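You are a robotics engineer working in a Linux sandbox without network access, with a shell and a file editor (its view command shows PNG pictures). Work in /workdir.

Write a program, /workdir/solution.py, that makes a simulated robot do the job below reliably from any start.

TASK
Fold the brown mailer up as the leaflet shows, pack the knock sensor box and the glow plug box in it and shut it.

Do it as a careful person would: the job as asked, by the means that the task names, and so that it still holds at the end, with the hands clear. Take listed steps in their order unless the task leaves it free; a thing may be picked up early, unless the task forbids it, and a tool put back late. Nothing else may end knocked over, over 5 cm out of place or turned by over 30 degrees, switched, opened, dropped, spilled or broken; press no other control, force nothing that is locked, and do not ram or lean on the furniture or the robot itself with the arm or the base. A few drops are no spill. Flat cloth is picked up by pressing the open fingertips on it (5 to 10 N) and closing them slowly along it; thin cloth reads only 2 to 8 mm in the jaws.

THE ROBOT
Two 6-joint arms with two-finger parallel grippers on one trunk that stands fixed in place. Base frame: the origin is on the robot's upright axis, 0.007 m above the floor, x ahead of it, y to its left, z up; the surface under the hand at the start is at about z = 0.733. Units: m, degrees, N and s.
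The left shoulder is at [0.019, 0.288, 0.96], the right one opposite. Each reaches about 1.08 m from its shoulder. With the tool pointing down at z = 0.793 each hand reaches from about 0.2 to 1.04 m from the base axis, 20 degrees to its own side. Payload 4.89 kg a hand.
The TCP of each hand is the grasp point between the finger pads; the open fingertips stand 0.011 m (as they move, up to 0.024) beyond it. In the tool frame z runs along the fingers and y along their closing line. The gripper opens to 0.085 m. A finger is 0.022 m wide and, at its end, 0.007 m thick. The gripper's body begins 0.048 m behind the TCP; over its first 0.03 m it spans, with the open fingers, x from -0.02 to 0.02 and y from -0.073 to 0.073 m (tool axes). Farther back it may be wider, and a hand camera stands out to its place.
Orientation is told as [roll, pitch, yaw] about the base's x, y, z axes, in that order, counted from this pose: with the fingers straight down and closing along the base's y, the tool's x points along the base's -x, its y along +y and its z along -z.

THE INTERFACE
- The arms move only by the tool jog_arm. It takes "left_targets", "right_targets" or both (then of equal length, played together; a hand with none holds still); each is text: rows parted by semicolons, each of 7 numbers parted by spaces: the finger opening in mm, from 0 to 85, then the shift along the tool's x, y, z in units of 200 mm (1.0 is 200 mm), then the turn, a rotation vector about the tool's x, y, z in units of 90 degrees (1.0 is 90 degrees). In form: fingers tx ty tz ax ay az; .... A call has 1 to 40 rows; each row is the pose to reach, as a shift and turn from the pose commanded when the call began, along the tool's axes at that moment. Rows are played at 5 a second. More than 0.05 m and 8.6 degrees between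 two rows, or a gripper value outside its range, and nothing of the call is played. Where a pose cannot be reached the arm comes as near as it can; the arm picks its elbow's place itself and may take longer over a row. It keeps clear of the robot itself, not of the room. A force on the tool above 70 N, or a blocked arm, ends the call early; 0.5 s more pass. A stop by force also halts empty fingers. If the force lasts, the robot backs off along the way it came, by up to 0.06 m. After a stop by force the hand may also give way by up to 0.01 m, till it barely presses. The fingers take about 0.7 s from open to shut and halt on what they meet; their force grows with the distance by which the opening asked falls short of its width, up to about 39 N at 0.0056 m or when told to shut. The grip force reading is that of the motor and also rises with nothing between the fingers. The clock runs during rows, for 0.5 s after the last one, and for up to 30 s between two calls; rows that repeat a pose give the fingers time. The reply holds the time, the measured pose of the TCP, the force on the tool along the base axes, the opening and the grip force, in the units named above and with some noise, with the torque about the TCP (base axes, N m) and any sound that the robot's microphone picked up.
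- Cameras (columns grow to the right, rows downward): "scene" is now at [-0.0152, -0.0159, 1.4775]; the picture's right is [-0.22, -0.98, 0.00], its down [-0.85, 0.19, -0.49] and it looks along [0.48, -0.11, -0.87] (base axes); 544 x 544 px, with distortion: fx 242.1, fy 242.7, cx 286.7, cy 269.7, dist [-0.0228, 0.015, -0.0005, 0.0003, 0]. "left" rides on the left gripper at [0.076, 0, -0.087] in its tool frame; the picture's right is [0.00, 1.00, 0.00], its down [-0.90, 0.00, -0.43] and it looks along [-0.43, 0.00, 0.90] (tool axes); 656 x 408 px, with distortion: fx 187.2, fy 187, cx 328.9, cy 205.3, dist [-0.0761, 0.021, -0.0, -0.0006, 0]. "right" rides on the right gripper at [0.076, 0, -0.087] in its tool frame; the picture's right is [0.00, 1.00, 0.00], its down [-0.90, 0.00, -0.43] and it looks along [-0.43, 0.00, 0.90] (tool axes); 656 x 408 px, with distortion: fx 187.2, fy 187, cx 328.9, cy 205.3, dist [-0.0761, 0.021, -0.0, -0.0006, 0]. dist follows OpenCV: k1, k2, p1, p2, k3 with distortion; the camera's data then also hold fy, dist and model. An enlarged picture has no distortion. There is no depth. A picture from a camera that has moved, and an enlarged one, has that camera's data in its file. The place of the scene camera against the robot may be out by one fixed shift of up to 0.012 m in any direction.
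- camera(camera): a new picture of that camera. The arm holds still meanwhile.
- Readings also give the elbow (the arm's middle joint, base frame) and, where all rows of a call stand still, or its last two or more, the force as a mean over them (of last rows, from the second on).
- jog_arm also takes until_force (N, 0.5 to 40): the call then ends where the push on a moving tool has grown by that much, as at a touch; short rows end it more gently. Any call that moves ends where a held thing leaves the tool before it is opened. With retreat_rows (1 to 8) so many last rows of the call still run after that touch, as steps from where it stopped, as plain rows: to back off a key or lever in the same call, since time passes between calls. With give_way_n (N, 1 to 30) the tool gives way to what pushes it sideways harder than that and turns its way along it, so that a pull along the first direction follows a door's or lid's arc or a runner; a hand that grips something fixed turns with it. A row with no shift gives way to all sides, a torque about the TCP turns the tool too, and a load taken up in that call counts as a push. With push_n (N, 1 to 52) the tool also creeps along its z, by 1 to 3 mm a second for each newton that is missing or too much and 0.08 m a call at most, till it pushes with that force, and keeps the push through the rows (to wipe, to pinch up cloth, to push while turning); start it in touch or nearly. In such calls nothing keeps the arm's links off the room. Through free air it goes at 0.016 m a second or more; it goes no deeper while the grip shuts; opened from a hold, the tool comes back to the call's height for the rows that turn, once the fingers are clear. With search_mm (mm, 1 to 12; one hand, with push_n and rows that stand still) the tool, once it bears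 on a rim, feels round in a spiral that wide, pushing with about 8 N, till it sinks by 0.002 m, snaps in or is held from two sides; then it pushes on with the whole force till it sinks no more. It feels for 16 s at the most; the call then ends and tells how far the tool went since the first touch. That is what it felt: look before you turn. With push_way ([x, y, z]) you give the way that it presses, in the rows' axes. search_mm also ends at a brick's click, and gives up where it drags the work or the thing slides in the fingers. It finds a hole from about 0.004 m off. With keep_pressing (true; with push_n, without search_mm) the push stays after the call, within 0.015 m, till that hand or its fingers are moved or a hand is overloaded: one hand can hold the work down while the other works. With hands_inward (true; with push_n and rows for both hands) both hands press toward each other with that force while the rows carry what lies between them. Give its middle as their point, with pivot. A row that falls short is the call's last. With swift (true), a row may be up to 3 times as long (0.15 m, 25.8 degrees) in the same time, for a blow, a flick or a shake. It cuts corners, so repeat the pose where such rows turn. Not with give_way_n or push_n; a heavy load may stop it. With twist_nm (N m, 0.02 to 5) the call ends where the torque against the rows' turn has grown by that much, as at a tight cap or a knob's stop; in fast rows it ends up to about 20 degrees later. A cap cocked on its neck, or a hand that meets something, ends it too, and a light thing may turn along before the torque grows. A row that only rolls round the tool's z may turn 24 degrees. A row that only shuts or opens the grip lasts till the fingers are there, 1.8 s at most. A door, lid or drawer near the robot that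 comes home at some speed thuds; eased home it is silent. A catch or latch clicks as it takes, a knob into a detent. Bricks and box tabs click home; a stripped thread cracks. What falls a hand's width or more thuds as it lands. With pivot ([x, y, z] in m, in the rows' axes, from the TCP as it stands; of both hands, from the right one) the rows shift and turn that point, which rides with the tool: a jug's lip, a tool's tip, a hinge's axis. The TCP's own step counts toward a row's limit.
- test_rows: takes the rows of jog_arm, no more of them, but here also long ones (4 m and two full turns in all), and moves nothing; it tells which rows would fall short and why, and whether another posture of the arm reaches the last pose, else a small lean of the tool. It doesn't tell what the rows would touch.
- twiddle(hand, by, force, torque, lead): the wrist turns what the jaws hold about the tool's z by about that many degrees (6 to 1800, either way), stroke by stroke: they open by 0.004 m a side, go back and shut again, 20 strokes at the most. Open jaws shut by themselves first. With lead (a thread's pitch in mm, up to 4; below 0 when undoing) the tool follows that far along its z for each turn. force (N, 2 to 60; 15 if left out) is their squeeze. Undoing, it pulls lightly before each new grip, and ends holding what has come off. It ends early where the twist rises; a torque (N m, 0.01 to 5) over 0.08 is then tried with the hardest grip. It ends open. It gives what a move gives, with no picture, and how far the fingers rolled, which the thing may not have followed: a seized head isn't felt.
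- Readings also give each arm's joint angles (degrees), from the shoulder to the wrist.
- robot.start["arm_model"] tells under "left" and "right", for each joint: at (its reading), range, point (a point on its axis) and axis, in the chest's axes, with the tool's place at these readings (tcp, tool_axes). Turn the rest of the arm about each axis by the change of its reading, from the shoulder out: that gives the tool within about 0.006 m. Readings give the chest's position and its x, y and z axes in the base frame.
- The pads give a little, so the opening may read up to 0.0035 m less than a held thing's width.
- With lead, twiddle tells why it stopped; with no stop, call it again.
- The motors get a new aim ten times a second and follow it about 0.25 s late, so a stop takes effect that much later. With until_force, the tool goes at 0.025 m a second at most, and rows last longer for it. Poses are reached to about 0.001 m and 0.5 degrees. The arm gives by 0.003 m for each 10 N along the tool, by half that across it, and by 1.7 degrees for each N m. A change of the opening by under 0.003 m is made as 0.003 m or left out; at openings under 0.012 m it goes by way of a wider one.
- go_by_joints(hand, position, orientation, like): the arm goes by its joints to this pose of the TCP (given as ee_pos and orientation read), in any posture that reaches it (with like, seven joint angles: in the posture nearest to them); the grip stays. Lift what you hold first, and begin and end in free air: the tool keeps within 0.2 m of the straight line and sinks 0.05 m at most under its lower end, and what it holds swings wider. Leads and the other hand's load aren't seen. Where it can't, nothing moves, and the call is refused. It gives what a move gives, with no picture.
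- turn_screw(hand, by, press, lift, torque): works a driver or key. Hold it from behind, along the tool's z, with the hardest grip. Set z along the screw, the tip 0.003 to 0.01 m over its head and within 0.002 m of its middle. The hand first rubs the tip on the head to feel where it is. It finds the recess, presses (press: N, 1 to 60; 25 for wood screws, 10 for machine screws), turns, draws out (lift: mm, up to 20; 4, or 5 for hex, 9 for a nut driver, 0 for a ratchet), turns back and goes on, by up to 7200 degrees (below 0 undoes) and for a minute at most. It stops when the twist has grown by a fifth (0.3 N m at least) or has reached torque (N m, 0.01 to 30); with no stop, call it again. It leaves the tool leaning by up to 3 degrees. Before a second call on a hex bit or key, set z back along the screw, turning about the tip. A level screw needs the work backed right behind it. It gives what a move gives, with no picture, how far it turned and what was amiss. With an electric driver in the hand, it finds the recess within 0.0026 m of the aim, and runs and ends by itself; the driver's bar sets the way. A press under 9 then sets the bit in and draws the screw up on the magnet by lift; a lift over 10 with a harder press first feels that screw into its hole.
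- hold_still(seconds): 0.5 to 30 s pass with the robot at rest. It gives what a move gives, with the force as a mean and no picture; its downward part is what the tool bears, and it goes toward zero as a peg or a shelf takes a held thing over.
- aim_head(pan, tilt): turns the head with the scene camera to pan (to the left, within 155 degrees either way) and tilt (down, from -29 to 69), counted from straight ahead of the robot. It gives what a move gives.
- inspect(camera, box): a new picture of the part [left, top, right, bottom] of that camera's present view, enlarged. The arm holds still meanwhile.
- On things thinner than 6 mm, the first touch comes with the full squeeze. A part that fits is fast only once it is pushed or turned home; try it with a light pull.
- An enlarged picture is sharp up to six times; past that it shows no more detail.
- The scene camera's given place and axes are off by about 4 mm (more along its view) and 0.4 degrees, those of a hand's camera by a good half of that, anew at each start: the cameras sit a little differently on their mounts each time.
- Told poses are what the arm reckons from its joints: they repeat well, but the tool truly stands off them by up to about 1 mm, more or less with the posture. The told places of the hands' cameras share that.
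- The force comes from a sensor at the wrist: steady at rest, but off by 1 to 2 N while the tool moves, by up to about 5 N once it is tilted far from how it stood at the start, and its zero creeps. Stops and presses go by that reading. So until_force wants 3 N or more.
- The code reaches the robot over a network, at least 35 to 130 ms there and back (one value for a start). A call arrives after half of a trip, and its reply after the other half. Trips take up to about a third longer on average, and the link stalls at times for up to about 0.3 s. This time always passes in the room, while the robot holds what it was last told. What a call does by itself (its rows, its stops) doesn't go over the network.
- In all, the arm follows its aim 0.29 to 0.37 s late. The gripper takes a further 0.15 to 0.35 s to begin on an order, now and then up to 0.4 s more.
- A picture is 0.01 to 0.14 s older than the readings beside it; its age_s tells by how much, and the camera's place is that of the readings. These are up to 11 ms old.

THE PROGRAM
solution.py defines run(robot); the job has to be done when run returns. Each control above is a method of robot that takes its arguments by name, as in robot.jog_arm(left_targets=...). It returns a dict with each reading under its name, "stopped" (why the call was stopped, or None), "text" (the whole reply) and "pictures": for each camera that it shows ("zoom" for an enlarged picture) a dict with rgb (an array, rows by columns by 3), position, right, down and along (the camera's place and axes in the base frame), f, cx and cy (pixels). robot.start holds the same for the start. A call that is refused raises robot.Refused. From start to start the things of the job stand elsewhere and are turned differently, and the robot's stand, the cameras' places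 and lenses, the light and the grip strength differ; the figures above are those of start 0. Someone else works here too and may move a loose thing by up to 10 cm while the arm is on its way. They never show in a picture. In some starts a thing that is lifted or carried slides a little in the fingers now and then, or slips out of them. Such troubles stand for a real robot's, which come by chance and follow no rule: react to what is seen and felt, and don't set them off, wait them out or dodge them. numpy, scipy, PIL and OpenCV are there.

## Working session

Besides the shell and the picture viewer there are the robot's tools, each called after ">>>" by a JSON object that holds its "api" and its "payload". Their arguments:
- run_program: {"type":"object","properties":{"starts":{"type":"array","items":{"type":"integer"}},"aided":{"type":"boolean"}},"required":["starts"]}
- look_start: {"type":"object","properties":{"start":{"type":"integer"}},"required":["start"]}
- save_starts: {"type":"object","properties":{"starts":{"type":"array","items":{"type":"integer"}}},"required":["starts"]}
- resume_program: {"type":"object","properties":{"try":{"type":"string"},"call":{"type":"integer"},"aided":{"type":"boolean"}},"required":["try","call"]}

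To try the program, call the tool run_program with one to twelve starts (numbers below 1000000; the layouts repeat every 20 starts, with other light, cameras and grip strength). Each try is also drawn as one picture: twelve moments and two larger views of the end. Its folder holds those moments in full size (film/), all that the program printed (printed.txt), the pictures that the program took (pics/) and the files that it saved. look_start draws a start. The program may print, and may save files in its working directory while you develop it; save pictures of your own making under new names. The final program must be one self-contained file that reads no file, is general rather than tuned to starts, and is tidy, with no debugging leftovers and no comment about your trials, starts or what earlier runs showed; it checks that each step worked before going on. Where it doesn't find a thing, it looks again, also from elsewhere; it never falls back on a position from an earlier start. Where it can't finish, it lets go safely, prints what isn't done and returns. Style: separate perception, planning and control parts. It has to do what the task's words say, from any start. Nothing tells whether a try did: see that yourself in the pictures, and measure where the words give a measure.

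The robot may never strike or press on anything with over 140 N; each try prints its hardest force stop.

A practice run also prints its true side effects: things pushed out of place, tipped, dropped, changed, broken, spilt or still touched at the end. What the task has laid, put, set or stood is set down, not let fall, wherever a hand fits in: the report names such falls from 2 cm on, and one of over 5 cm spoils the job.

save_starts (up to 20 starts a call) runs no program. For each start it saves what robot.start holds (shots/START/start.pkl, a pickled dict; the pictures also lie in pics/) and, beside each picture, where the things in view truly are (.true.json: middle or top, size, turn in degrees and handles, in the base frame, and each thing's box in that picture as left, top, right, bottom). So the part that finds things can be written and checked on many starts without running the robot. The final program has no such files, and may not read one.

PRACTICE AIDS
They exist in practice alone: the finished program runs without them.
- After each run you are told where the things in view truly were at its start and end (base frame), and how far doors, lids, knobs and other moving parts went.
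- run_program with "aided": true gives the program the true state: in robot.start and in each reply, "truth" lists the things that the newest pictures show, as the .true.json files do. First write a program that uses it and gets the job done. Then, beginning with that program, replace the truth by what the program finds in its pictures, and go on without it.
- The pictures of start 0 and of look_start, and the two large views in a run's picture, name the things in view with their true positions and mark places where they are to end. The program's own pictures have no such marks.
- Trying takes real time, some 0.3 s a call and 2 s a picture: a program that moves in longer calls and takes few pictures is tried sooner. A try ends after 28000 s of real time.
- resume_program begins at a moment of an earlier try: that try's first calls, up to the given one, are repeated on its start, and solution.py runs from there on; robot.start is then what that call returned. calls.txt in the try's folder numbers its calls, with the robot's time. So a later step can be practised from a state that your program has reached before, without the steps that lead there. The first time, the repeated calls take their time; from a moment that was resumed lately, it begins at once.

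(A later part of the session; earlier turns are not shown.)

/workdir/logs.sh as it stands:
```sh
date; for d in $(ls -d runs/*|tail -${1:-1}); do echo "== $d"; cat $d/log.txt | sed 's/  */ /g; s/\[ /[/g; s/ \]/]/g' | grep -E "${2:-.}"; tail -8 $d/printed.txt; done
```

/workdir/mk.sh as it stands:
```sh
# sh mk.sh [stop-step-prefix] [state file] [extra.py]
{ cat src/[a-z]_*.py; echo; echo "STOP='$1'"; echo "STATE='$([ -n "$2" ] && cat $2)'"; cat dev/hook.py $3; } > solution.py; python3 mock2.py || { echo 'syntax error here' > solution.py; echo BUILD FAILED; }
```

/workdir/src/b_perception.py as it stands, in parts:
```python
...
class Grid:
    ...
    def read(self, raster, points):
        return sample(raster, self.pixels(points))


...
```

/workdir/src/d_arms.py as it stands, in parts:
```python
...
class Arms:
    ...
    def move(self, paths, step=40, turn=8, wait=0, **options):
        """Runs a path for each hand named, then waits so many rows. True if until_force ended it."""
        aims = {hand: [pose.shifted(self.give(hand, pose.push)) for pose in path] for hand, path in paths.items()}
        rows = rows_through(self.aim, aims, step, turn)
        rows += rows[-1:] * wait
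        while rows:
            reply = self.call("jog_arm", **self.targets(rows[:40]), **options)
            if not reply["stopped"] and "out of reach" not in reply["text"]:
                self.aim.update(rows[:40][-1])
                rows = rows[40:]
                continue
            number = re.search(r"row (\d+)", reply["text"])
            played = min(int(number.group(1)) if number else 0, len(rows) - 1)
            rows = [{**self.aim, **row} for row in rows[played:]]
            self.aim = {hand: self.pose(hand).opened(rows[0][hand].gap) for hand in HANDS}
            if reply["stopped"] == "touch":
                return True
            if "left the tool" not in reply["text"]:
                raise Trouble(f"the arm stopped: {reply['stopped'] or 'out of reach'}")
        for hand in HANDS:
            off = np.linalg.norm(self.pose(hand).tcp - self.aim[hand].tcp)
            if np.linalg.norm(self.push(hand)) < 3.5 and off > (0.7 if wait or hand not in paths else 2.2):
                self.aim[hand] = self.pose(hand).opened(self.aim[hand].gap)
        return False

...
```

```bash
cd /workdir && cat src/b_perception.py
```

```text
# =============================================================================================
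# Perception
# =============================================================================================

class Grid:
    """A level raster in the base frame; rows grow with x, columns with y."""

    def __init__(self, centre, half, cell):
        self.corner, self.cell = vec(*centre[:2]) - half, cell
        self.shape = tuple(int(2 * h / cell) + 1 for h in np.broadcast_to(half, 2))

    def points(self, z):
        places = self.corner + self.cell * np.indices(self.shape).transpose(1, 2, 0)
        return np.dstack([places, np.full(self.shape, z)])

    def pixels(self, points):
        return ((np.asarray(points)[..., :2] - self.corner) / self.cell)[..., ::-1]

    def fill(self, shapes):
        return fill_hulls(self.shape, [self.pixels(shape) for shape in shapes])

    def distance_to(self, mask):
        return ndimage.distance_transform_edt(~mask) * self.cell if mask.any() else np.full(self.shape, 1e3)

    def signed_distance_to(self, mask):
        return self.distance_to(mask) - self.distance_to(~mask)

    def read(self, raster, points):
        return sample(raster, self.pixels(points))


def sample(image, pixels):
    return ndimage.map_coordinates(image, [pixels[..., 1], pixels[..., 0]], output=float, order=1, mode="nearest")


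def fill_hulls(shape, pixel_sets):
    mask = np.zeros(shape, np.uint8)
    for pixels in pixel_sets:
        cv2.fillConvexPoly(mask, cv2.convexHull(np.round(pixels * 16).astype(np.int32)), 1, shift=4)
    return mask > 0


def morph(mask, operation, radius):
    size = 2 * int(round(radius)) + 1
    disc = cv2.getStructuringElement(cv2.MORPH_ELLIPSE, (size, size))
    return cv2.morphologyEx(mask.astype(np.uint8), operation, disc) > 0


def patches(mask, least):
    """The connected parts of a mask that have at least so many pixels, the largest first."""
    labels, count = ndimage.label(mask, np.ones((3, 3)))
    sizes = np.bincount(labels.ravel(), minlength=count + 1)[1:]
    return [labels == i + 1 for i in np.argsort(-sizes) if sizes[i] >= least]


def contrast(colour):
    """The largest step in any colour channel around each pixel."""
    return cv2.morphologyEx(colour, cv2.MORPH_GRADIENT, np.ones((3, 3))).max(2)


def arm_spheres(joints, axes, hand):
    """Rows of x, y, z and radius that cover an arm and its gripper."""
    def on_tool(*point):
        return hand.tcp + hand.axes @ point

    upper_end = joints[3] + axes[1] * ((joints[1] - joints[3]) @ axes[1])
    chain = [joints[0], joints[1], upper_end, *joints[3:], on_tool(0, 0, -110)]
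    rods = list(zip(chain, chain[1:], (85, 75, 85, 65, 66, 62, 52)))
    rods += [(on_tool(-40, 0, -100), on_tool(82, 0, -100), 32), (on_tool(0, -52, -60), on_tool(0, 52, -60), 25)]
    for s in (-1, 1):
        root = on_tool(0, s * (hand.gap / 2 + 14), tip_length(hand.gap) - 48)
        rods += [(on_tool(0, s * 45, -55), root, 22), (root, hand.tip((0, s * (hand.gap / 2 + 8))), 14)]
    return np.array([(*point, radius) for start, end, radius in rods
                     for point in np.linspace(start, end, int(3 * np.linalg.norm(end - start) / radius) + 2)])


class Camera:
    """The camera of a picture, standing off its given place by offset."""

    def __init__(self, picture, offset=0):
        self.position = 1000 * vec(*picture["position"]) + offset
        self.axes = np.array([picture[name] for name in ("right", "down", "along")], float)
        self.focal = vec(picture["f"], picture.get("fy", picture["f"]))
        self.centre = vec(picture["cx"], picture["cy"])
        self.k1, self.k2 = picture.get("dist", (0, 0))[:2]
        self.shape = picture["rgb"].shape[:2]

    def project(self, points):
        local = (points - self.position) @ self.axes.T
        flat = local[..., :2] / np.maximum(local[..., 2:], 10)
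        square = np.minimum((flat ** 2).sum(-1, keepdims=True), 4)
        return self.centre + self.focal * flat * (1 + self.k1 * square + self.k2 * square ** 2)

    def pixel_size(self, point):
        return (point - self.position) @ self.axes[2] / self.focal[0]

    def window(self, points):
        """The box of the picture's own proportions that holds these points."""
        pixels, size = self.project(points), vec(*self.shape[::-1])
        half = size * np.clip((np.ptp(pixels, axis=0) / size).max(), 0.17, 0.98) / 2
        middle = np.clip((pixels.min(0) + pixels.max(0)) / 2, half, size - half)
        return [int(v) for v in (*(middle - half), *(middle + half))]

    def shadow(self, points, z):
        """Where the sight lines through these points meet the level z."""
        rays = points - self.position
        return self.position + rays * (z - self.position[2]) / rays[..., 2:]

    def ground(self, pixel, z):
        return self.shadow(self.position + vec(*(pixel - self.centre) / self.focal, 1) @ self.axes, z)


class View(Camera):
    """A picture, its colours scaled so that the bench is (1, 1, 1), with masks of card and of the arms."""

    def __init__(self, picture, spheres, offset=0):
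        super().__init__(picture, offset)
        self.hidden = self.cover(spheres)
        colour = cv2.GaussianBlur(np.asarray(picture["rgb"], np.float32), (0, 0), 0.8)
        self.colour = colour / self.bench_colour(colour[~self.hidden][::7])
        red, green, blue = cv2.split(self.colour)
        tan = ((red - blue) / np.sqrt(red + blue + 0.05) > 0.14) & (green - blue > 0.25 * (red - blue))
        self.card = ndimage.binary_fill_holes(morph(morph(tan, cv2.MORPH_OPEN, 1), cv2.MORPH_CLOSE, 1))

    def cover(self, spheres):
        mask = np.zeros(self.shape, np.uint8)
        for centre, radius, pixel in zip(spheres[:, :3], spheres[:, 3], self.project(spheres[:, :3])):
            ray = centre - self.position
            slant = ray @ self.axes[2] / np.linalg.norm(ray)
            if slant > 0.4 and np.linalg.norm(ray) > 2 * radius:
                size = radius / self.pixel_size(centre) / np.sqrt(slant)
                cv2.circle(mask, tuple(int(v) for v in pixel), int(size) + 1, 1, -1)
        if mask.mean() > 0.97:
            raise Trouble("the arms hide the view")
        return mask > 0

    @staticmethod
    def bench_colour(pixels):
        pale = pixels[pixels.min(1) >= np.percentile(pixels.min(1), 85)]
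        shade = pixels / np.median(pale, axis=0)
        return np.median(pixels[(shade.min(1) > 0.7) & (np.ptp(shade, axis=1) < 0.08)], axis=0)

    def from_above(self, image, grid, z, outside=0):
        pixels = self.project(grid.points(z)).astype(np.float32)
        return cv2.remap(np.asarray(image, np.float32), pixels, None, cv2.INTER_LINEAR, borderValue=outside)

    def silhouette(self, mailer):
        return fill_hulls(self.shape, [self.project(corners) for corners in mailer.corners()])


def edge_weights(spacing=4):
    """The matrix that turns the panels' corners into points along all their edges."""
    total, first, rows = sum(map(len, PRISMS.values())), 0, []
    for corners in PRISMS.values():
        count = len(corners) // 2
        for start in range(2 * count):
            end = start - start % count + (start + 1) % count
            steps = int(np.linalg.norm(corners[end] - corners[start]) / spacing) + 1
            for share in (np.arange(steps) + 0.5) / steps:
                rows.append(np.zeros(total))
                rows[-1][[first + start, first + end]] = 1 - share, share
        first += 2 * count
    return np.array(rows)


EDGE_WEIGHTS = edge_weights()


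def outline_weights(view, mailer):
    """The rows of EDGE_WEIGHTS that lie on the mailer's outline and in plain view."""
    corners = mailer.corners()
    pixels = view.project(EDGE_WEIGHTS @ np.vstack(corners))
    solid = morph(view.silhouette(mailer), cv2.MORPH_CLOSE, 4 / view.pixel_size(mailer.frame.origin))
    keep = ((sample(morph(solid, cv2.MORPH_ERODE, 2), pixels) < 0.5) & (sample(view.hidden, pixels) == 0)
            & ((pixels > 3) & (pixels < vec(*view.shape[::-1]) - 4)).all(1))
    for panel in corners:
        sides = ConvexHull(view.project(panel), qhull_options="QJ").equations
        keep &= (pixels @ sides[:, :2].T + sides[:, 2]).max(1) > -0.3
    return EDGE_WEIGHTS[keep]


def agreement(view, mailer):
    """Card pixels that the mailer would cover, less the other pixels that it would cover."""
    covered = view.silhouette(mailer) & ~view.hidden
    return 2 * np.count_nonzero(covered & view.card) - np.count_nonzero(covered)


def scan_folds(view, mailer, other_folds, margin=120):
    """The mailer as given, or folded toward the other folds if that suits the view better by so many mm2."""
    shapes = [mailer.folded({name: (1 - share) * mailer.folds.get(name, 0) + share * angle
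                             for name, angle in other_folds.items()}) for share in np.linspace(0, 1, 9)]
    scores = view.pixel_size(mailer.frame.origin) ** 2 * np.array([agreement(view, shape) for shape in shapes])
    return shapes[np.flatnonzero(scores >= scores.max() - margin)[0]]


def search_mailer(view, mailer, turns):
    """The mailer, shifted anywhere in the view and turned by one of these angles, where it suits best."""
    origin = mailer.frame.origin
    scene, stamp = Grid(origin, 720, 4), Grid(origin, 360, 4)
    evidence = view.from_above(np.where(view.hidden, 0, 2 * view.card - 1), scene, origin[2])
    found = []
    for turn in turns:
        turned = mailer._replace(frame=Frame(origin, mailer.frame.yaw + turn))
        inside = stamp.fill([view.shadow(corners, origin[2]) for corners in turned.corners()])
        template = 2 * inside.astype(np.float32) - morph(inside, cv2.MORPH_DILATE, 3)
        _, score, _, (column, row) = cv2.minMaxLoc(cv2.matchTemplate(evidence, template, cv2.TM_CCORR))
        shift = scene.corner + scene.cell * vec(row, column) - stamp.corner
        found.append((score, Frame(origin + (*shift, 0), turned.frame.yaw)))
    return mailer._replace(frame=max(found, key=lambda entry: entry[0])[1])


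def fit_mailer(view, mailer, loose=None, free_height=False):
    """Fits the mailer's outline to the card in a view.

    loose gives the spread of the folds that may be off. Returns the mailer and the share of
    its outline that lies on an edge of the card.
    """
    loose = loose or {}
    distance = view.pixel_size(mailer.frame.origin) * np.where(
        view.card, 0.5 - ndimage.distance_transform_edt(view.card),
        ndimage.distance_transform_edt(~view.card) - 0.5).astype(np.float32)
    spread = vec(15, 15, 25 if free_height else 0, 6, *loose.values())

    def changed(change):
        change = change * spread
        folds = {name: mailer.folds.get(name, 0) + by for name, by in zip(loose, change[4:])}
        return Mailer(Frame(mailer.frame.origin + change[:3], mailer.frame.yaw + change[3]), {**mailer.folds, **folds})

    def misses(change, weights):
        return sample(distance, view.project(weights @ np.vstack(changed(change).corners())))

    def residuals(change, weights, tolerance):
        miss = misses(change, weights)
        return np.r_[np.sign(miss) * np.sqrt(np.log1p((miss / tolerance) ** 2)), 1.5 * change]

    best = np.zeros(len(spread))
    for tolerance in (8, 4, 2, 1.5, 1.5):
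        weights = outline_weights(view, changed(best))
        if len(weights) < 40:
            return mailer, 0.0
        best = least_squares(residuals, best, args=(weights, tolerance), max_nfev=12, ftol=1e-4).x
    return changed(best), float(np.mean(abs(misses(best, weights)) < 2.5))


def ink_patches(view, carton, z):
    """The patches of a box's colour and about its size, each with the place at the level z below it."""
    hue, saturation, value = cv2.split(cv2.cvtColor(view.colour, cv2.COLOR_RGB2HSV))
    ink = (abs(wrap(hue - carton.hue)) < 18) & (saturation > 0.3) & (saturation * value > 0.08)
    pixel_size = view.pixel_size(view.ground(vec(*view.shape[::-1]) / 2, z))
    for group in patches(morph(ink, cv2.MORPH_CLOSE, 8 / pixel_size), 15):
        patch = morph(ink & group, cv2.MORPH_CLOSE, 1 + 1.5 / pixel_size)
        near = view.ground(np.argwhere(patch).mean(0)[::-1], z + 0.8 * carton.height) - 0.8 * carton.height * EZ
        area = patch.sum() * view.pixel_size(near) ** 2 / (carton.length * carton.width)
        if 0.08 < area < 1.6 and 150 < near[0] < 1050 and abs(near[1]) < 650:
            yield patch, near


def ink_pattern(view, carton, frame):
    """Where a box would show its colour: on a band of its top, high on its sides and on its ends."""
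    x, y, z = carton.length / 2, carton.width / 2, carton.height
    faces = [prism(rectangle(-x, x, -0.1 * y, y), z, z)]
    eye = frame.to_local(view.position)
    for s in (-1, 1):
        if s * eye[0] > x:
            faces.append(prism([(s * x, -y), (s * x, y)], 0, z))
        if s * eye[1] > y:
            faces.append(prism([(-x, s * y), (x, s * y)], 0.45 * z, z))
    return fill_hulls(view.shape, [view.project(frame.to_base(face)) for face in faces])


def fit_carton(view, carton, patch, near):
    """The frame (X along the box) whose pattern best covers a patch of ink, and their overlap."""
    def placed(change):
        return Frame(near + (*change[:2], 0), change[2])

    def misfit(change):
        pattern = ink_pattern(view, carton, placed(change))
        return -np.count_nonzero(pattern & patch) / np.count_nonzero(pattern | patch)

    turn = min(range(0, 180, 10), key=lambda yaw: misfit((0, 0, yaw)) + misfit((0, 0, yaw + 180)))
    fits = [minimize(misfit, start, method="Nelder-Mead", options={
        "initial_simplex": start + 6 * np.eye(4, 3), "xatol": 0.2, "fatol": 0.003})
        for start in (vec(0, 0, turn), vec(0, 0, turn + 180))]
    best = min(fits, key=lambda fit: fit.fun)
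    return placed(best.x), -best.fun


class Bench:
    """How far each place is from the bench's edge (inside) and from other things on it (room)."""

    def __init__(self, view, mailer, cartons):
        z = mailer.frame.origin[2]
        grid = self.grid = Grid((620, 0), (460, 600), 3)
        colour = view.from_above(view.colour, grid, z)
        even = view.from_above(contrast(cv2.blur(view.colour, (3, 3))), grid, z) < 0.07
        bare = morph(even & (colour.min(2) > 0.68) & (np.ptp(colour, axis=2) < 0.1), cv2.MORPH_OPEN, 2)
        own = [carton.corners(frame) for carton, frame in cartons.items()] + mailer.corners()
        from_own = grid.distance_to(grid.fill([view.shadow(corners, z) for corners in own]))
        top = [patch for patch in patches(bare, 150) if np.count_nonzero(patch & (from_own < 18)) > 40]
        if not top:
            raise Trouble("the bench top is not in view")
        top = np.any(top, axis=0)
        self.inside = grid.signed_distance_to(~fill_hulls(grid.shape, [np.argwhere(top)[:, ::-1]])) + 3
        taken = np.zeros(grid.shape, bool)
        for thing in patches(morph(~top & (from_own > 16) & (self.inside > 24), cv2.MORPH_OPEN, 1), 80):
            taken |= thing & (from_own[thing].max() > 45)
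        self.room = grid.signed_distance_to(np.logical_or.accumulate(taken, axis=0)) + 6


class Eyes:
    """Takes pictures and finds the mailer and the boxes in them."""

    WORK_AREA = rectangle(220, 1000, -520, 450)

    def __init__(self, arms):
        self.arms, self.offset = arms, np.zeros(3)
        self.wide = arms.call("camera", camera="scene")["pictures"]["scene"]

    def turn_head(self, pan, tilt):
        self.arms.call("aim_head", pan=pan, tilt=tilt)
        self.wide = self.arms.call("camera", camera="scene")["pictures"]["scene"]

    def zoom(self, points, margin=0):
        """An enlarged view from the head of these points and a margin around them."""
        around = np.vstack([points + (x, y, 0) for x, y in rectangle(-margin, margin, -margin, margin)])
        reply = self.arms.call("inspect", camera="scene", box=Camera(self.wide, self.offset).window(around))
        return View(reply["pictures"]["zoom"], self.arms.spheres(), self.offset)

    def overview(self, z):
        return self.zoom(prism(self.WORK_AREA, z, z))

    def from_hand(self, hand):
        reply = self.arms.call("inspect", camera=hand, box=[80, 0, 576, 308])
        return View(reply["pictures"]["zoom"], self.arms.spheres())

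    def find_blank(self, z):
        """The flat blank, wherever it lies at about the level z."""
        for head in (None, (0, 55), (25, 50), (-25, 50)):
            if head:
                self.turn_head(*head)
            guess = search_mailer(self.overview(z), Mailer(Frame((550, 0, z), 0), {}), range(-270, 90, 4))
            mailer, share = fit_mailer(self.zoom(np.vstack(guess.corners()), 35), guess, free_height=True)
            if share > 0.7:
                return mailer
        raise Trouble("the blank is not to be seen")

    def follow(self, mailer, other_folds):
        """The mailer near where it was, or else anywhere; it may be folded toward the other folds instead."""
        loose = {name: 5 for name in mailer.folds} | {name: 15 for name in other_folds}
        found = []
        for search in (False, True):
            if search:
                mailer = search_mailer(self.overview(mailer.frame.origin[2]), mailer, range(-60, 61, 4))
            view = self.zoom(np.vstack(mailer.corners() + mailer.folded(other_folds).corners()), 40)
            placed, _ = fit_mailer(view, scan_folds(view, mailer, other_folds))
            found.append(fit_mailer(view, scan_folds(view, mailer._replace(frame=placed.frame), other_folds), loose))
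            if found[-1][1] > 0.75:
                break
        mailer, share = max(found, key=lambda entry: entry[1])
        if share < 0.5:
            raise Trouble("the mailer does not look as it should")
        return mailer

    def carton_at(self, carton, place):
        """The frame of a box that lies near this place on the bench, or None."""
        view = self.zoom(place[None], 100)
        fits = [fit_carton(view, carton, patch, near) for patch, near in ink_patches(view, carton, place[2])]
        frame, overlap = max(fits, key=lambda entry: entry[1], default=(None, 0))
        return frame if overlap > 0.58 else None

    def find_carton(self, carton, near):
        """The frame of a box anywhere on the bench, sought from this place outward, or None."""
        places = [place for _, place in ink_patches(self.overview(near[2]), carton, near[2])]
        for place in sorted(places, key=lambda place: np.linalg.norm(place - near))[:3]:
            frame = self.carton_at(carton, place)
            if frame:
                return frame
        return None
```

```bash
cd /workdir; grep -rhoE "(stopped|Stopped)[^|]{0,160}" runs/*/log.txt runs/*/printed.txt runs/*/calls.txt 2>/dev/null | sed 's/[0-9.]\+/N/g' | sort | uniq -c | sort -rn | head -20
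```

```text
     10 stopped in row N (right hand): the held thing left the tool; the commanded pose is now the measured one']
      4 stopped: {reply['stopped'] or 'out of reach'}")
      3 stopped in row N (left hand): the held thing left the tool; the commanded pose is now the measured one']
      2 stopped in row N (right hand): touch']
      1 stopped: stopped in row N (right hand): the force on the tool passed its limit at N N (the readings are from after the stop); the commanded pose is now the measured o
      1 stopped: stopped in row N (right hand): the force on the tool changed by as much as was asked; the commanded pose now lies on the row's line, as far along as the tool
      1 stopped: stopped in row N (left hand): the force on the tool changed by as much as was asked; the commanded pose now lies on the row's line, as far along as the tool 
      1 stopped: out of reach
      1 stopped in row N (right hand): the force on the tool passed its limit at N N (the readings are from']
      1 stopped in row N (right hand): the force on the tool changed by as much as was asked; the commanded']
      1 stopped in row N (right hand): the force on the tool changed by as much as was asked; the commanded pose now lies on the row's line, as far along as the tool got ["st
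      1 stopped in row N (left hand): touch']
      1 stopped in row N (left hand): the force on the tool changed by as much as was asked; the commanded pose now lies on the row's line, as far along as the tool got ["sto
      1 stopped in row N (left hand): the force on the tool changed by as much as was asked; the commanded pose now lies on the row's line, as far along as the tool got
      1 stopped in row N (left hand): the force on the tool changed by as much as was asked; the commanded ']
```

```bash
cd /workdir && grep -rE "touch'|changed by as much" runs/*/log.txt runs/*/printed.txt | cut -c1-700; grep -n "stopped" dev/lib0.py | head; cat mock2.py | head -70
```

```text
runs/005_start9/log.txt:   >> 7.6 ['stopped in row 10 (left hand): touch']
runs/005_start9/log.txt:   >> 12.6 ['stopped in row 12 (right hand): touch']
runs/006_start9/log.txt:   >> 9.3 ['stopped in row 9 (right hand): touch']
runs/039_start22/log.txt:   >> #16 ['stopped in row 14 (right hand): the force on the tool changed by as much as was asked; the commanded']
runs/039_start32/log.txt:   >> #16 ['stopped in row 14 (left hand): the force on the tool changed by as much as was asked; the commanded ']
runs/004_start9/printed.txt:   >> 7.6 stopped in row 10 (left hand): the force on the tool changed by as much as was asked; the commanded pose now lies on the row's line, as far along as the tool got ["stopped in row 10 (left hand): the force on the tool changed by as much as was asked; the commanded pose now lies on the row's line, as far along as the tool got"]
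runs/004_start9/printed.txt:stopped in row 10 (left hand): the force on the tool changed by as much as was asked; the commanded pose now lies on the row's line, as far along as the tool got
runs/004_start9/printed.txt:   >> 11.9 stopped in row 13 (right hand): the force on the tool changed by as much as was asked; the commanded pose now lies on the row's line, as far along as the tool got ["stopped in row 13 (right hand): the force on the tool changed by as much as was asked; the commanded pose now lies on the row's line, as far along as the tool got"]
runs/039_start22/printed.txt:<run_path>.Trouble: the arm stopped: stopped in row 14 (right hand): the force on the tool changed by as much as was asked; the commanded pose now lies on the row's line, as far along as the tool got
runs/039_start32/printed.txt:<run_path>.Trouble: the arm stopped: stopped in row 14 (left hand): the force on the tool changed by as much as was asked; the commanded pose now lies on the row's line, as far along as the tool got
65:            if r['stopped']:
import pickle,glob,os,time
from mock import Mock
exec(''.join(open(f).read() for f in sorted(glob.glob('src/[a-z]_*.py'))));compile(open('solution.py').read(),'s','exec')
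def load(n):
    d=pickle.load(open('runs/039_start28/p%03d.pkl'%n,'rb'));d['P']['rgb']=cv2.imdecode(d['P']['rgb'],1);return View(d['P'],d['sph'])
V={n:load(n) for n in(2,3,4,5,8)};m=Mock(8);_j=m.jog_arm
def jog(**k):
    r=_j(**k)
    for h in HANDS:
        if round(r[h+'_finger_gap']*1000) in(42,21): r[h+'_finger_gap']+=.0025
    return dict(r,stopped=None,text='heard: click')
m.jog_arm=jog
Eyes.overview=lambda s,z:V[2];Eyes.from_hand=lambda s,h:V[8];Eyes.follow=lambda s,m,o:m
Eyes.zoom=lambda s,p,margin=0:V[3] if len(p)>1 else V[4] if p[0,1]<0 else V[5]
Arms.press=lambda s,p:s.move({h:[q.raised(0)] for h,q in p.items()});Job.is_packed=lambda s,c,v:True
_c=Job.carry_out
def c(j,s):
    t=time.time();_c(j,s)
    if time.time()-t>1.5: print(s.what,'%.1fs'%(time.time()-t))
    if s.what=='fold the tuck': globals().update(fit_mailer=lambda v,m,*a,**k:(m,1),scan_folds=lambda v,m,*a,**k:m)
Job.carry_out=c;run(m);print('mock',round(m.st['time_s']))
```

```bash
cd /workdir && python3 - <<'E'
p='src/d_arms.py';s=open(p).read()
s=s.replace('''if reply["stopped"] == "touch":''','''if "as much as was asked" in reply["text"]:''')
open(p,'w').write(s)
E
sh mk.sh
```

```text
The mailer is folded, packed and shut.
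mock 548
```

>>> {"api": "run_program", "payload": {"starts": [29,22], "aided": true}}

```text
start 29: the program ran to its end; ended at 450 s after 194 calls; force stops 3, the hardest at 75 N; side effects: none; picture: runs/040_start29/film.png
truly, at the start (base frame, m): brown mailer middle [0.519, 0.032, 0.747], turned -81.0 degrees; knock sensor box middle [0.517, -0.268, 0.755], turned 13.0 degrees; brown mailer inside top [0.523, 0.033, 0.749], turned -81.0 degrees; glow plug box middle [0.469, 0.327, 0.756], turned 121.0 degrees; leaflet middle [0.891, -0.432, 0.878], turned -92.0 degrees; caliper pad middle [0.563, -0.451, 0.793], turned 88.0 degrees; lift table pump lever middle [0.656, 0.696, 1.022], turned to -0.0 degrees (shut 0.0, open 28.0); brown mailer right inner wall middle [0.547, -0.155, 0.747], turned to 0.0 degrees (shut 90.0, open 0.0); brown mailer left inner wall middle [0.49, 0.219, 0.747], turned to 0.0 degrees (shut 90.0, open 0.0); caliper pad middle [0.499, -0.449, 0.793], turned -92.0 degrees; pad holder middle [0.531, -0.45, 0.758], turned -92.0 degrees; brown mailer right wall top middle [0.542, -0.121, 0.747], turned to 0.0 degrees (shut 90.0, open 0.0); brown mailer left wall top middle [0.495, 0.185, 0.747], turned to 0.0 degrees (shut 90.0, open 0.0); brown mailer right back ear middle [0.621, -0.064, 0.747], turned to 0.0 degrees (shut 90.0, open 0.0); brown mailer left back ear middle [0.588, 0.154, 0.747], turned to 0.0 degrees (shut 90.0, open 0.0); brown mailer right lid wing middle [0.707, -0.041, 0.747], turned to 0.0 degrees (shut 90.0, open 0.0)
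truly, at the end (base frame, m): brown mailer middle [0.463, 0.011, 0.747], turned -90.0 degrees; knock sensor box middle [0.517, -0.268, 0.755], turned 13.0 degrees; brown mailer inside top [0.467, 0.011, 0.749], turned -90.0 degrees; glow plug box middle [0.469, 0.327, 0.756], turned 121.0 degrees; caliper pad middle [0.499, -0.449, 0.793], turned -92.0 degrees; caliper pad middle [0.563, -0.451, 0.793], turned 88.0 degrees; pad holder middle [0.531, -0.45, 0.758], turned -92.0 degrees; brown mailer left inner wall middle [0.464, 0.132, 0.818], turned to 72.3 degrees (shut 90.0, open 0.0); lift table pump lever middle [0.656, 0.696, 1.022], turned to -0.0 degrees (shut 0.0, open 28.0); brown mailer left wall top middle [0.464, 0.149, 0.791], turned to 16.1 degrees (shut 90.0, open 0.0); brown mailer right inner wall middle [0.462, -0.178, 0.747], turned to 0.0 degrees (shut 90.0, open 0.0); brown mailer left lid wing middle [0.579, 0.11, 0.842], turned to -0.1 degrees (shut 90.0, open 0.0); brown mailer right lid wing middle [0.577, -0.09, 0.842], turned to 1.3 degrees (shut 90.0, open 0.0); brown mailer left outer wall middle [0.464, 0.123, 0.768], turned to 39.7 degrees (shut 90.0, open 0.0); brown mailer right wall top middle [0.462, -0.144, 0.747], turned to -0.0 degrees (shut 90.0, open 0.0); brown mailer left front ear middle [0.432, 0.098, 0.777], turned to 85.7 degrees (shut 90.0, open 0.0)
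truly, parts that move: lift table pump lever turns from 0 (shut) to 28 (open) degrees: -0 at the start, -0 to -0 on the way, -0 at the end; brown mailer right inner wall turns from 90 (shut) to 0 (open) degrees: 0 at the start, 0 to 0.1 on the way, 0 at the end; brown mailer left inner wall turns from 90 (shut) to 0 (open) degrees: 0 at the start, 0 to 128.6 on the way, 72.3 at the end; brown mailer right wall top turns from 90 (shut) to 0 (open) degrees: 0 at the start, -0.1 to 0 on the way, -0 at the end; brown mailer left wall top turns from 90 (shut) to 0 (open) degrees: 0 at the start, -2.9 to 33.8 on the way, 16.1 at the end; brown mailer right back ear turns from 90 (shut) to 0 (open) degrees: 0 at the start, -78.8 to 147.1 on the way, 85.6 at the end; brown mailer left back ear turns from 90 (shut) to 0 (open) degrees: 0 at the start, -78.8 to 140 on the way, 84.4 at the end; brown mailer right lid wing turns from 90 (shut) to 0 (open) degrees: 0 at the start, -0.6 to 1.4 on the way, 1.3 at the end
Trying to roll the left inner wall over: jog_arm was refused: row 1 steps farther than a row can; nothing moved.
Trying to roll the left inner wall over: the arm stopped: stopped in row 12 (left hand): the force on the tool passed its limit at 75 N (the readings are from after the stop); the commanded pose is now the measured one.
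Trying to roll the left inner wall over: the arm stopped: stopped in row 14 (left hand): the force on the tool passed its limit at 74 N (the readings are from after the stop); the commanded pose is now the measured one.
Trying to roll the left inner wall over: the arm stopped: stopped in row 13 (left hand): the force on the tool passed its limit at 73 N (the readings are from after the stop); the commanded pose is now the measured one.
Stopped: 4 tries to roll the left inner wall over failed. Not done: roll the left inner wall over; lift the right inner wall; lift the right outer wall; roll the right inner wall over; pack the knock sensor box; pack the glow plug box; fold the right wing in; fold the left wing in; fold the tuck; shut the lid.

start 22: the program ran to its end; ended at 607 s after 278 calls; force stops 0; side effects: none; picture: runs/040_start22/film.png
truly, at the start (base frame, m): brown mailer middle [0.435, -0.027, 0.75], turned -122.0 degrees; knock sensor box middle [0.472, -0.336, 0.758], turned -69.0 degrees; brown mailer inside top [0.438, -0.029, 0.752], turned -122.0 degrees; glow plug box middle [0.497, 0.257, 0.759], turned 68.0 degrees; brown mailer right lid wing middle [0.529, -0.205, 0.75], turned to 0.0 degrees (shut 90.0, open 0.0); brown mailer right back ear middle [0.449, -0.166, 0.75], turned to 0.0 degrees (shut 90.0, open 0.0); brown mailer lid middle [0.582, -0.12, 0.75], turned to -0.0 degrees (shut 90.0, open 0.0); brown mailer back wall middle [0.509, -0.074, 0.75], turned to -0.0 degrees (shut 90.0, open 0.0); brown mailer tuck flap middle [0.652, -0.164, 0.75], turned to -0.0 degrees (shut 90.0, open 0.0); brown mailer right outer wall middle [0.37, -0.128, 0.75], turned to -0.0 degrees (shut 90.0, open 0.0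); brown mailer right wall top middle [0.352, -0.158, 0.75], turned to 0.0 degrees (shut 90.0, open 0.0); brown mailer right inner wall middle [0.333, -0.187, 0.75], turned to 0.0 degrees (shut 90.0, open 0.0); brown mailer left inner wall middle [0.536, 0.133, 0.75], turned to 0.0 degrees (shut 90.0, open 0.0); brown mailer left lid wing middle [0.636, -0.036, 0.75], turned to 0.0 degrees (shut 90.0, open 0.0); leaflet middle [0.806, 0.0, 0.881], turned -90.0 degrees; brown mailer left back ear middle [0.567, 0.02, 0.75], turned to 0.0 degrees (shut 90.0, open 0.0)
truly, at the end (base frame, m): brown mailer middle [0.443, -0.001, 0.75], turned -89.0 degrees; knock sensor box middle [0.472, -0.336, 0.758], turned -69.0 degrees; brown mailer inside top [0.447, -0.001, 0.752], turned -89.0 degrees; glow plug box middle [0.496, 0.292, 0.759], turned 174.0 degrees; caliper pad middle [0.41, -0.481, 0.796], turned -89.0 degrees; caliper pad middle [0.474, -0.481, 0.796], turned 91.0 degrees; pad holder middle [0.442, -0.481, 0.761], turned -89.0 degrees; brown mailer right inner wall middle [0.444, -0.19, 0.75], turned to 0.0 degrees (shut 90.0, open 0.0); brown mailer right lid wing middle [0.557, -0.1, 0.846], turned to 0.3 degrees (shut 90.0, open 0.0); brown mailer left lid wing middle [0.555, 0.1, 0.846], turned to 0.2 degrees (shut 90.0, open 0.0); brown mailer left wall top middle [0.441, 0.148, 0.76], turned to 119.1 degrees (shut 90.0, open 0.0); brown mailer right wall top middle [0.444, -0.156, 0.75], turned to -0.0 degrees (shut 90.0, open 0.0); brown mailer left inner wall middle [0.441, 0.115, 0.758], turned to 62.7 degrees (shut 90.0, open 0.0); brown mailer right front ear middle [0.408, -0.087, 0.783], turned to 87.7 degrees (shut 90.0, open 0.0); brown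 mailer right outer wall middle [0.444, -0.121, 0.75], turned to 0.0 degrees (shut 90.0, open 0.0); brown mailer left outer wall middle [0.441, 0.119, 0.754], turned to 6.5 degrees (shut 90.0, open 0.0)
truly, parts that move: brown mailer right lid wing turns from 90 (shut) to 0 (open) degrees: 0 at the start, -4.8 to 0.5 on the way, 0.3 at the end; brown mailer right back ear turns from 90 (shut) to 0 (open) degrees: 0 at the start, -78.8 to 147.4 on the way, 86 at the end; brown mailer lid turns from 90 (shut) to 0 (open) degrees: -0 at the start, -71.6 to 7.5 on the way, -38.8 at the end; brown mailer back wall turns from 90 (shut) to 0 (open) degrees: -0 at the start, -0 to 163.4 on the way, 77.6 at the end; brown mailer tuck flap turns from 90 (shut) to 0 (open) degrees: -0 at the start, -21.2 to 89.5 on the way, -5 at the end; brown mailer right outer wall turns from 90 (shut) to 0 (open) degrees: -0 at the start, -0 to 1.2 on the way, 0 at the end; brown mailer right wall top turns from 90 (shut) to 0 (open) degrees: 0 at the start, -0.1 to 0 on the way, -0 at the end; brown mailer right inner wall turns from 90 (shut) to 0 (open) degrees: 0 at the start, 0 to 0.2 on the way, 0 at the end
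Stopped: 4 tries to roll the left inner wall over failed. Not done: roll the left inner wall over; lift the right inner wall; lift the right outer wall; roll the right inner wall over; pack the knock sensor box; pack the glow plug box; fold the right wing in; fold the left wing in; fold the tuck; shut the lid.
```

```bash
cd /workdir && sh logs.sh 2 | cut -c1-200
```

```text
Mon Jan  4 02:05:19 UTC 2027
== runs/040_start22
#1 find blank t18 q0.99 (-1.1 -0.5 -1.5|0.2)
#11 find bench's height t27 q0.97 (-1.4 -0.6 -0.7|0.2)
#16 lay blank square t72 q0.95 (-2.0 0.2 -0.7|0.1)
#55 lift front wall t94 =42 q0.96 (-2.0 0.4 -0.7|-0.0)
#64 fold front wall up t112 =95,-44,-44 q0.89 (-2.0 0.9 -0.7|0.0)
#70 lift tuck t140 =42 q0.93 (-1.6 0.8 -0.7|0.1) fw 102/95
#82 lift back wall t163 =47,41,1 q0.97 (-2.4 2.7 -0.7|-0.3) l -8/1 bw 53/47
#89 fold back wall up t235 =92,-41,-44,-44 q0.93 (-1.9 1.4 -0.7|0.0)
#116 make room for sides t279 q0.87 (-2.0 0.5 -0.7|0.0) l -36/-41 bw 86/92
#150 fold right front ear in t310 =88 q0.82 (-1.6 0.5 -0.7|-0.0) fw 95/89
#163 fold right back ear in t332 =86 q0.82 (-1.6 0.7 -0.7|-0.1)
#172 fold left front ear in t370 =84 q0.81 (-2.6 0.9 -0.7|-0.0)
#188 fold left back ear in t392 =85 q0.80 (-2.3 1.0 -0.7|0.0) fw 94/88
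#197 lift left inner wall t407 =33 q0.79 (-2.3 1.0 -0.7|0.0) fw 94/88
#202 lift left outer wall t425 =47,28 q0.80 (-2.0 0.8 -0.7|0.1) fw 95/88
 >> #229 ['stopped in row 7 (left hand): the held thing left the tool; the commanded pose is now the measured o']
 >> #231 ['stopped in row 9 (left hand): the held thing left the tool; the commanded pose is now the measured o']
!!#275 Stopped: 4 tries to roll the left inner wall over failed. Not done: roll the left inner wall over; lift the right inner wall; lift the right outer wall; roll the right inner wall over; pack the
Stopped: 4 tries to roll the left inner wall over failed. Not done: roll the left inner wall over; lift the right inner wall; lift the right outer wall; roll the right inner wall over; pack the knock 
== runs/040_start29
#1 find blank t18 q0.99 (1.0 0.0 -5.3|0.1)
#11 find bench's height t28 q0.99 (0.8 0.2 -0.8|0.1)
#17 lay blank square t45 q0.99 (1.0 -0.2 -0.8|0.1)
#36 lift front wall t68 =43 q0.99 (1.0 0.3 -0.8|0.1)
#45 fold front wall up t86 =95,-44,-44 q0.99 (0.9 -0.1 -0.8|0.1)
#51 lift tuck t113 =42 q1.00 (1.0 0.2 -0.8|0.1)
#63 lift back wall t136 =47,40,1 q0.95 (0.7 -0.2 -0.8|0.1) fw 100/95
#70 fold back wall up t169 =90,-41,-43,-43 q0.99 (0.9 0.0 -0.8|0.1) t 16/8
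#81 make room for sides t169 q0.98 (0.8 0.1 -0.8|0.1)
#86 fold right front ear in t200 =86 q0.93 (0.7 -0.3 -0.8|0.2)
#99 fold right back ear in t221 =86 q0.93 (0.3 -0.0 -0.8|0.1)
#108 fold left front ear in t255 =86 q0.93 (0.4 -0.1 -0.8|-0.0) fw 93/87
#123 fold left back ear in t278 =81 q0.94 (0.5 -0.3 -0.8|0.1) fw 93/87
#132 lift left inner wall t293 =34 q0.94 (0.5 -0.1 -0.8|0.1) fw 94/87
#137 lift left outer wall t310 =48,26 q0.88 (0.6 -0.3 -0.8|0.1) fw 95/87
 >> #148 ['stopped in row 4 (left hand): the held thing left the tool; the commanded pose is now the measured o']
!!#148 Trying to roll the left inner wall over: jog_arm was refused: row 1 steps farther than a row can; nothing moved.
 >> #160 ['stopped in row 6 (left hand): the held thing left the tool; the commanded pose is now the measured o']
 >> #162 ['stops so far: 1, the hardest at 75 N', 'stopped in row 12 (left hand): the force on the tool passed its limit at 75 N (the readings are from']
!!#162 Trying to roll the left inner wall over: the arm stopped: stopped in row 12 (left hand): the force on the tool passed its limit at 75 N (the readings are from after the stop); the commanded pos
 >> #163 ['stops so far: 1, the hardest at 75 N']
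 >> #164 ['stops so far: 1, the hardest at 75 N']
 >> #165 ['stops so far: 1, the hardest at 75 N']
 >> #167 ['stops so far: 1, the hardest at 75 N']
 >> #168 ['stops so far: 1, the hardest at 75 N']
 >> #169 ['stops so far: 1, the hardest at 75 N']
 >> #171 ['stops so far: 1, the hardest at 75 N']
 >> #172 ['stops so far: 1, the hardest at 75 N']
 >> #173 ['stops so far: 1, the hardest at 75 N']
 >> #174 ['stops so far: 1, the hardest at 75 N']
 >> #175 ['stops so far: 2, the hardest at 75 N', 'stopped in row 14 (left hand): the force on the tool passed its limit at 74 N (the readings are from']
!!#175 Trying to roll the left inner wall over: the arm stopped: stopped in row 14 (left hand): the force on the tool passed its limit at 74 N (the readings are from after the stop); the commanded pos
 >> #176 ['stops so far: 2, the hardest at 75 N']
 >> #177 ['stops so far: 2, the hardest at 75 N']
 >> #178 ['stops so far: 2, the hardest at 75 N']
 >> #180 ['stops so far: 2, the hardest at 75 N']
 >> #181 ['stops so far: 2, the hardest at 75 N']
 >> #182 ['stops so far: 2, the hardest at 75 N']
 >> #184 ['stops so far: 2, the hardest at 75 N']
 >> #185 ['stops so far: 2, the hardest at 75 N']
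 >> #186 ['stops so far: 2, the hardest at 75 N']
 >> #187 ['stops so far: 2, the hardest at 75 N']
 >> #188 ['stops so far: 3, the hardest at 75 N', 'stopped in row 13 (left hand): the force on the tool passed its limit at 73 N (the readings are from']
!!#188 Trying to roll the left inner wall over: the arm stopped: stopped in row 13 (left hand): the force on the tool passed its limit at 73 N (the readings are from after the stop); the commanded pos
 >> #189 ['stops so far: 3, the hardest at 75 N']
 >> #190 ['stops so far: 3, the hardest at 75 N']
 >> #191 ['stops so far: 3, the hardest at 75 N']
!!#192 Stopped: 4 tries to roll the left inner wall over failed. Not done: roll the left inner wall over; lift the right inner wall; lift the right outer wall; roll the right inner wall over; pack the
 >> #193 ['stops so far: 3, the hardest at 75 N']
Trying to roll the left inner wall over: jog_arm was refused: row 1 steps farther than a row can; nothing moved.
Trying to roll the left inner wall over: the arm stopped: stopped in row 12 (left hand): the force on the tool passed its limit at 75 N (the readings are from after the stop); the commanded pose is no
Trying to roll the left inner wall over: the arm stopped: stopped in row 14 (left hand): the force on the tool passed its limit at 74 N (the readings are from after the stop); the commanded pose is no
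Trying to roll the left inner wall over: the arm stopped: stopped in row 13 (left hand): the force on the tool passed its limit at 73 N (the readings are from after the stop); the commanded pose is no
Stopped: 4 tries to roll the left inner wall over failed. Not done: roll the left inner wall over; lift the right inner wall; lift the right outer wall; roll the right inner wall over; pack the knock 
```

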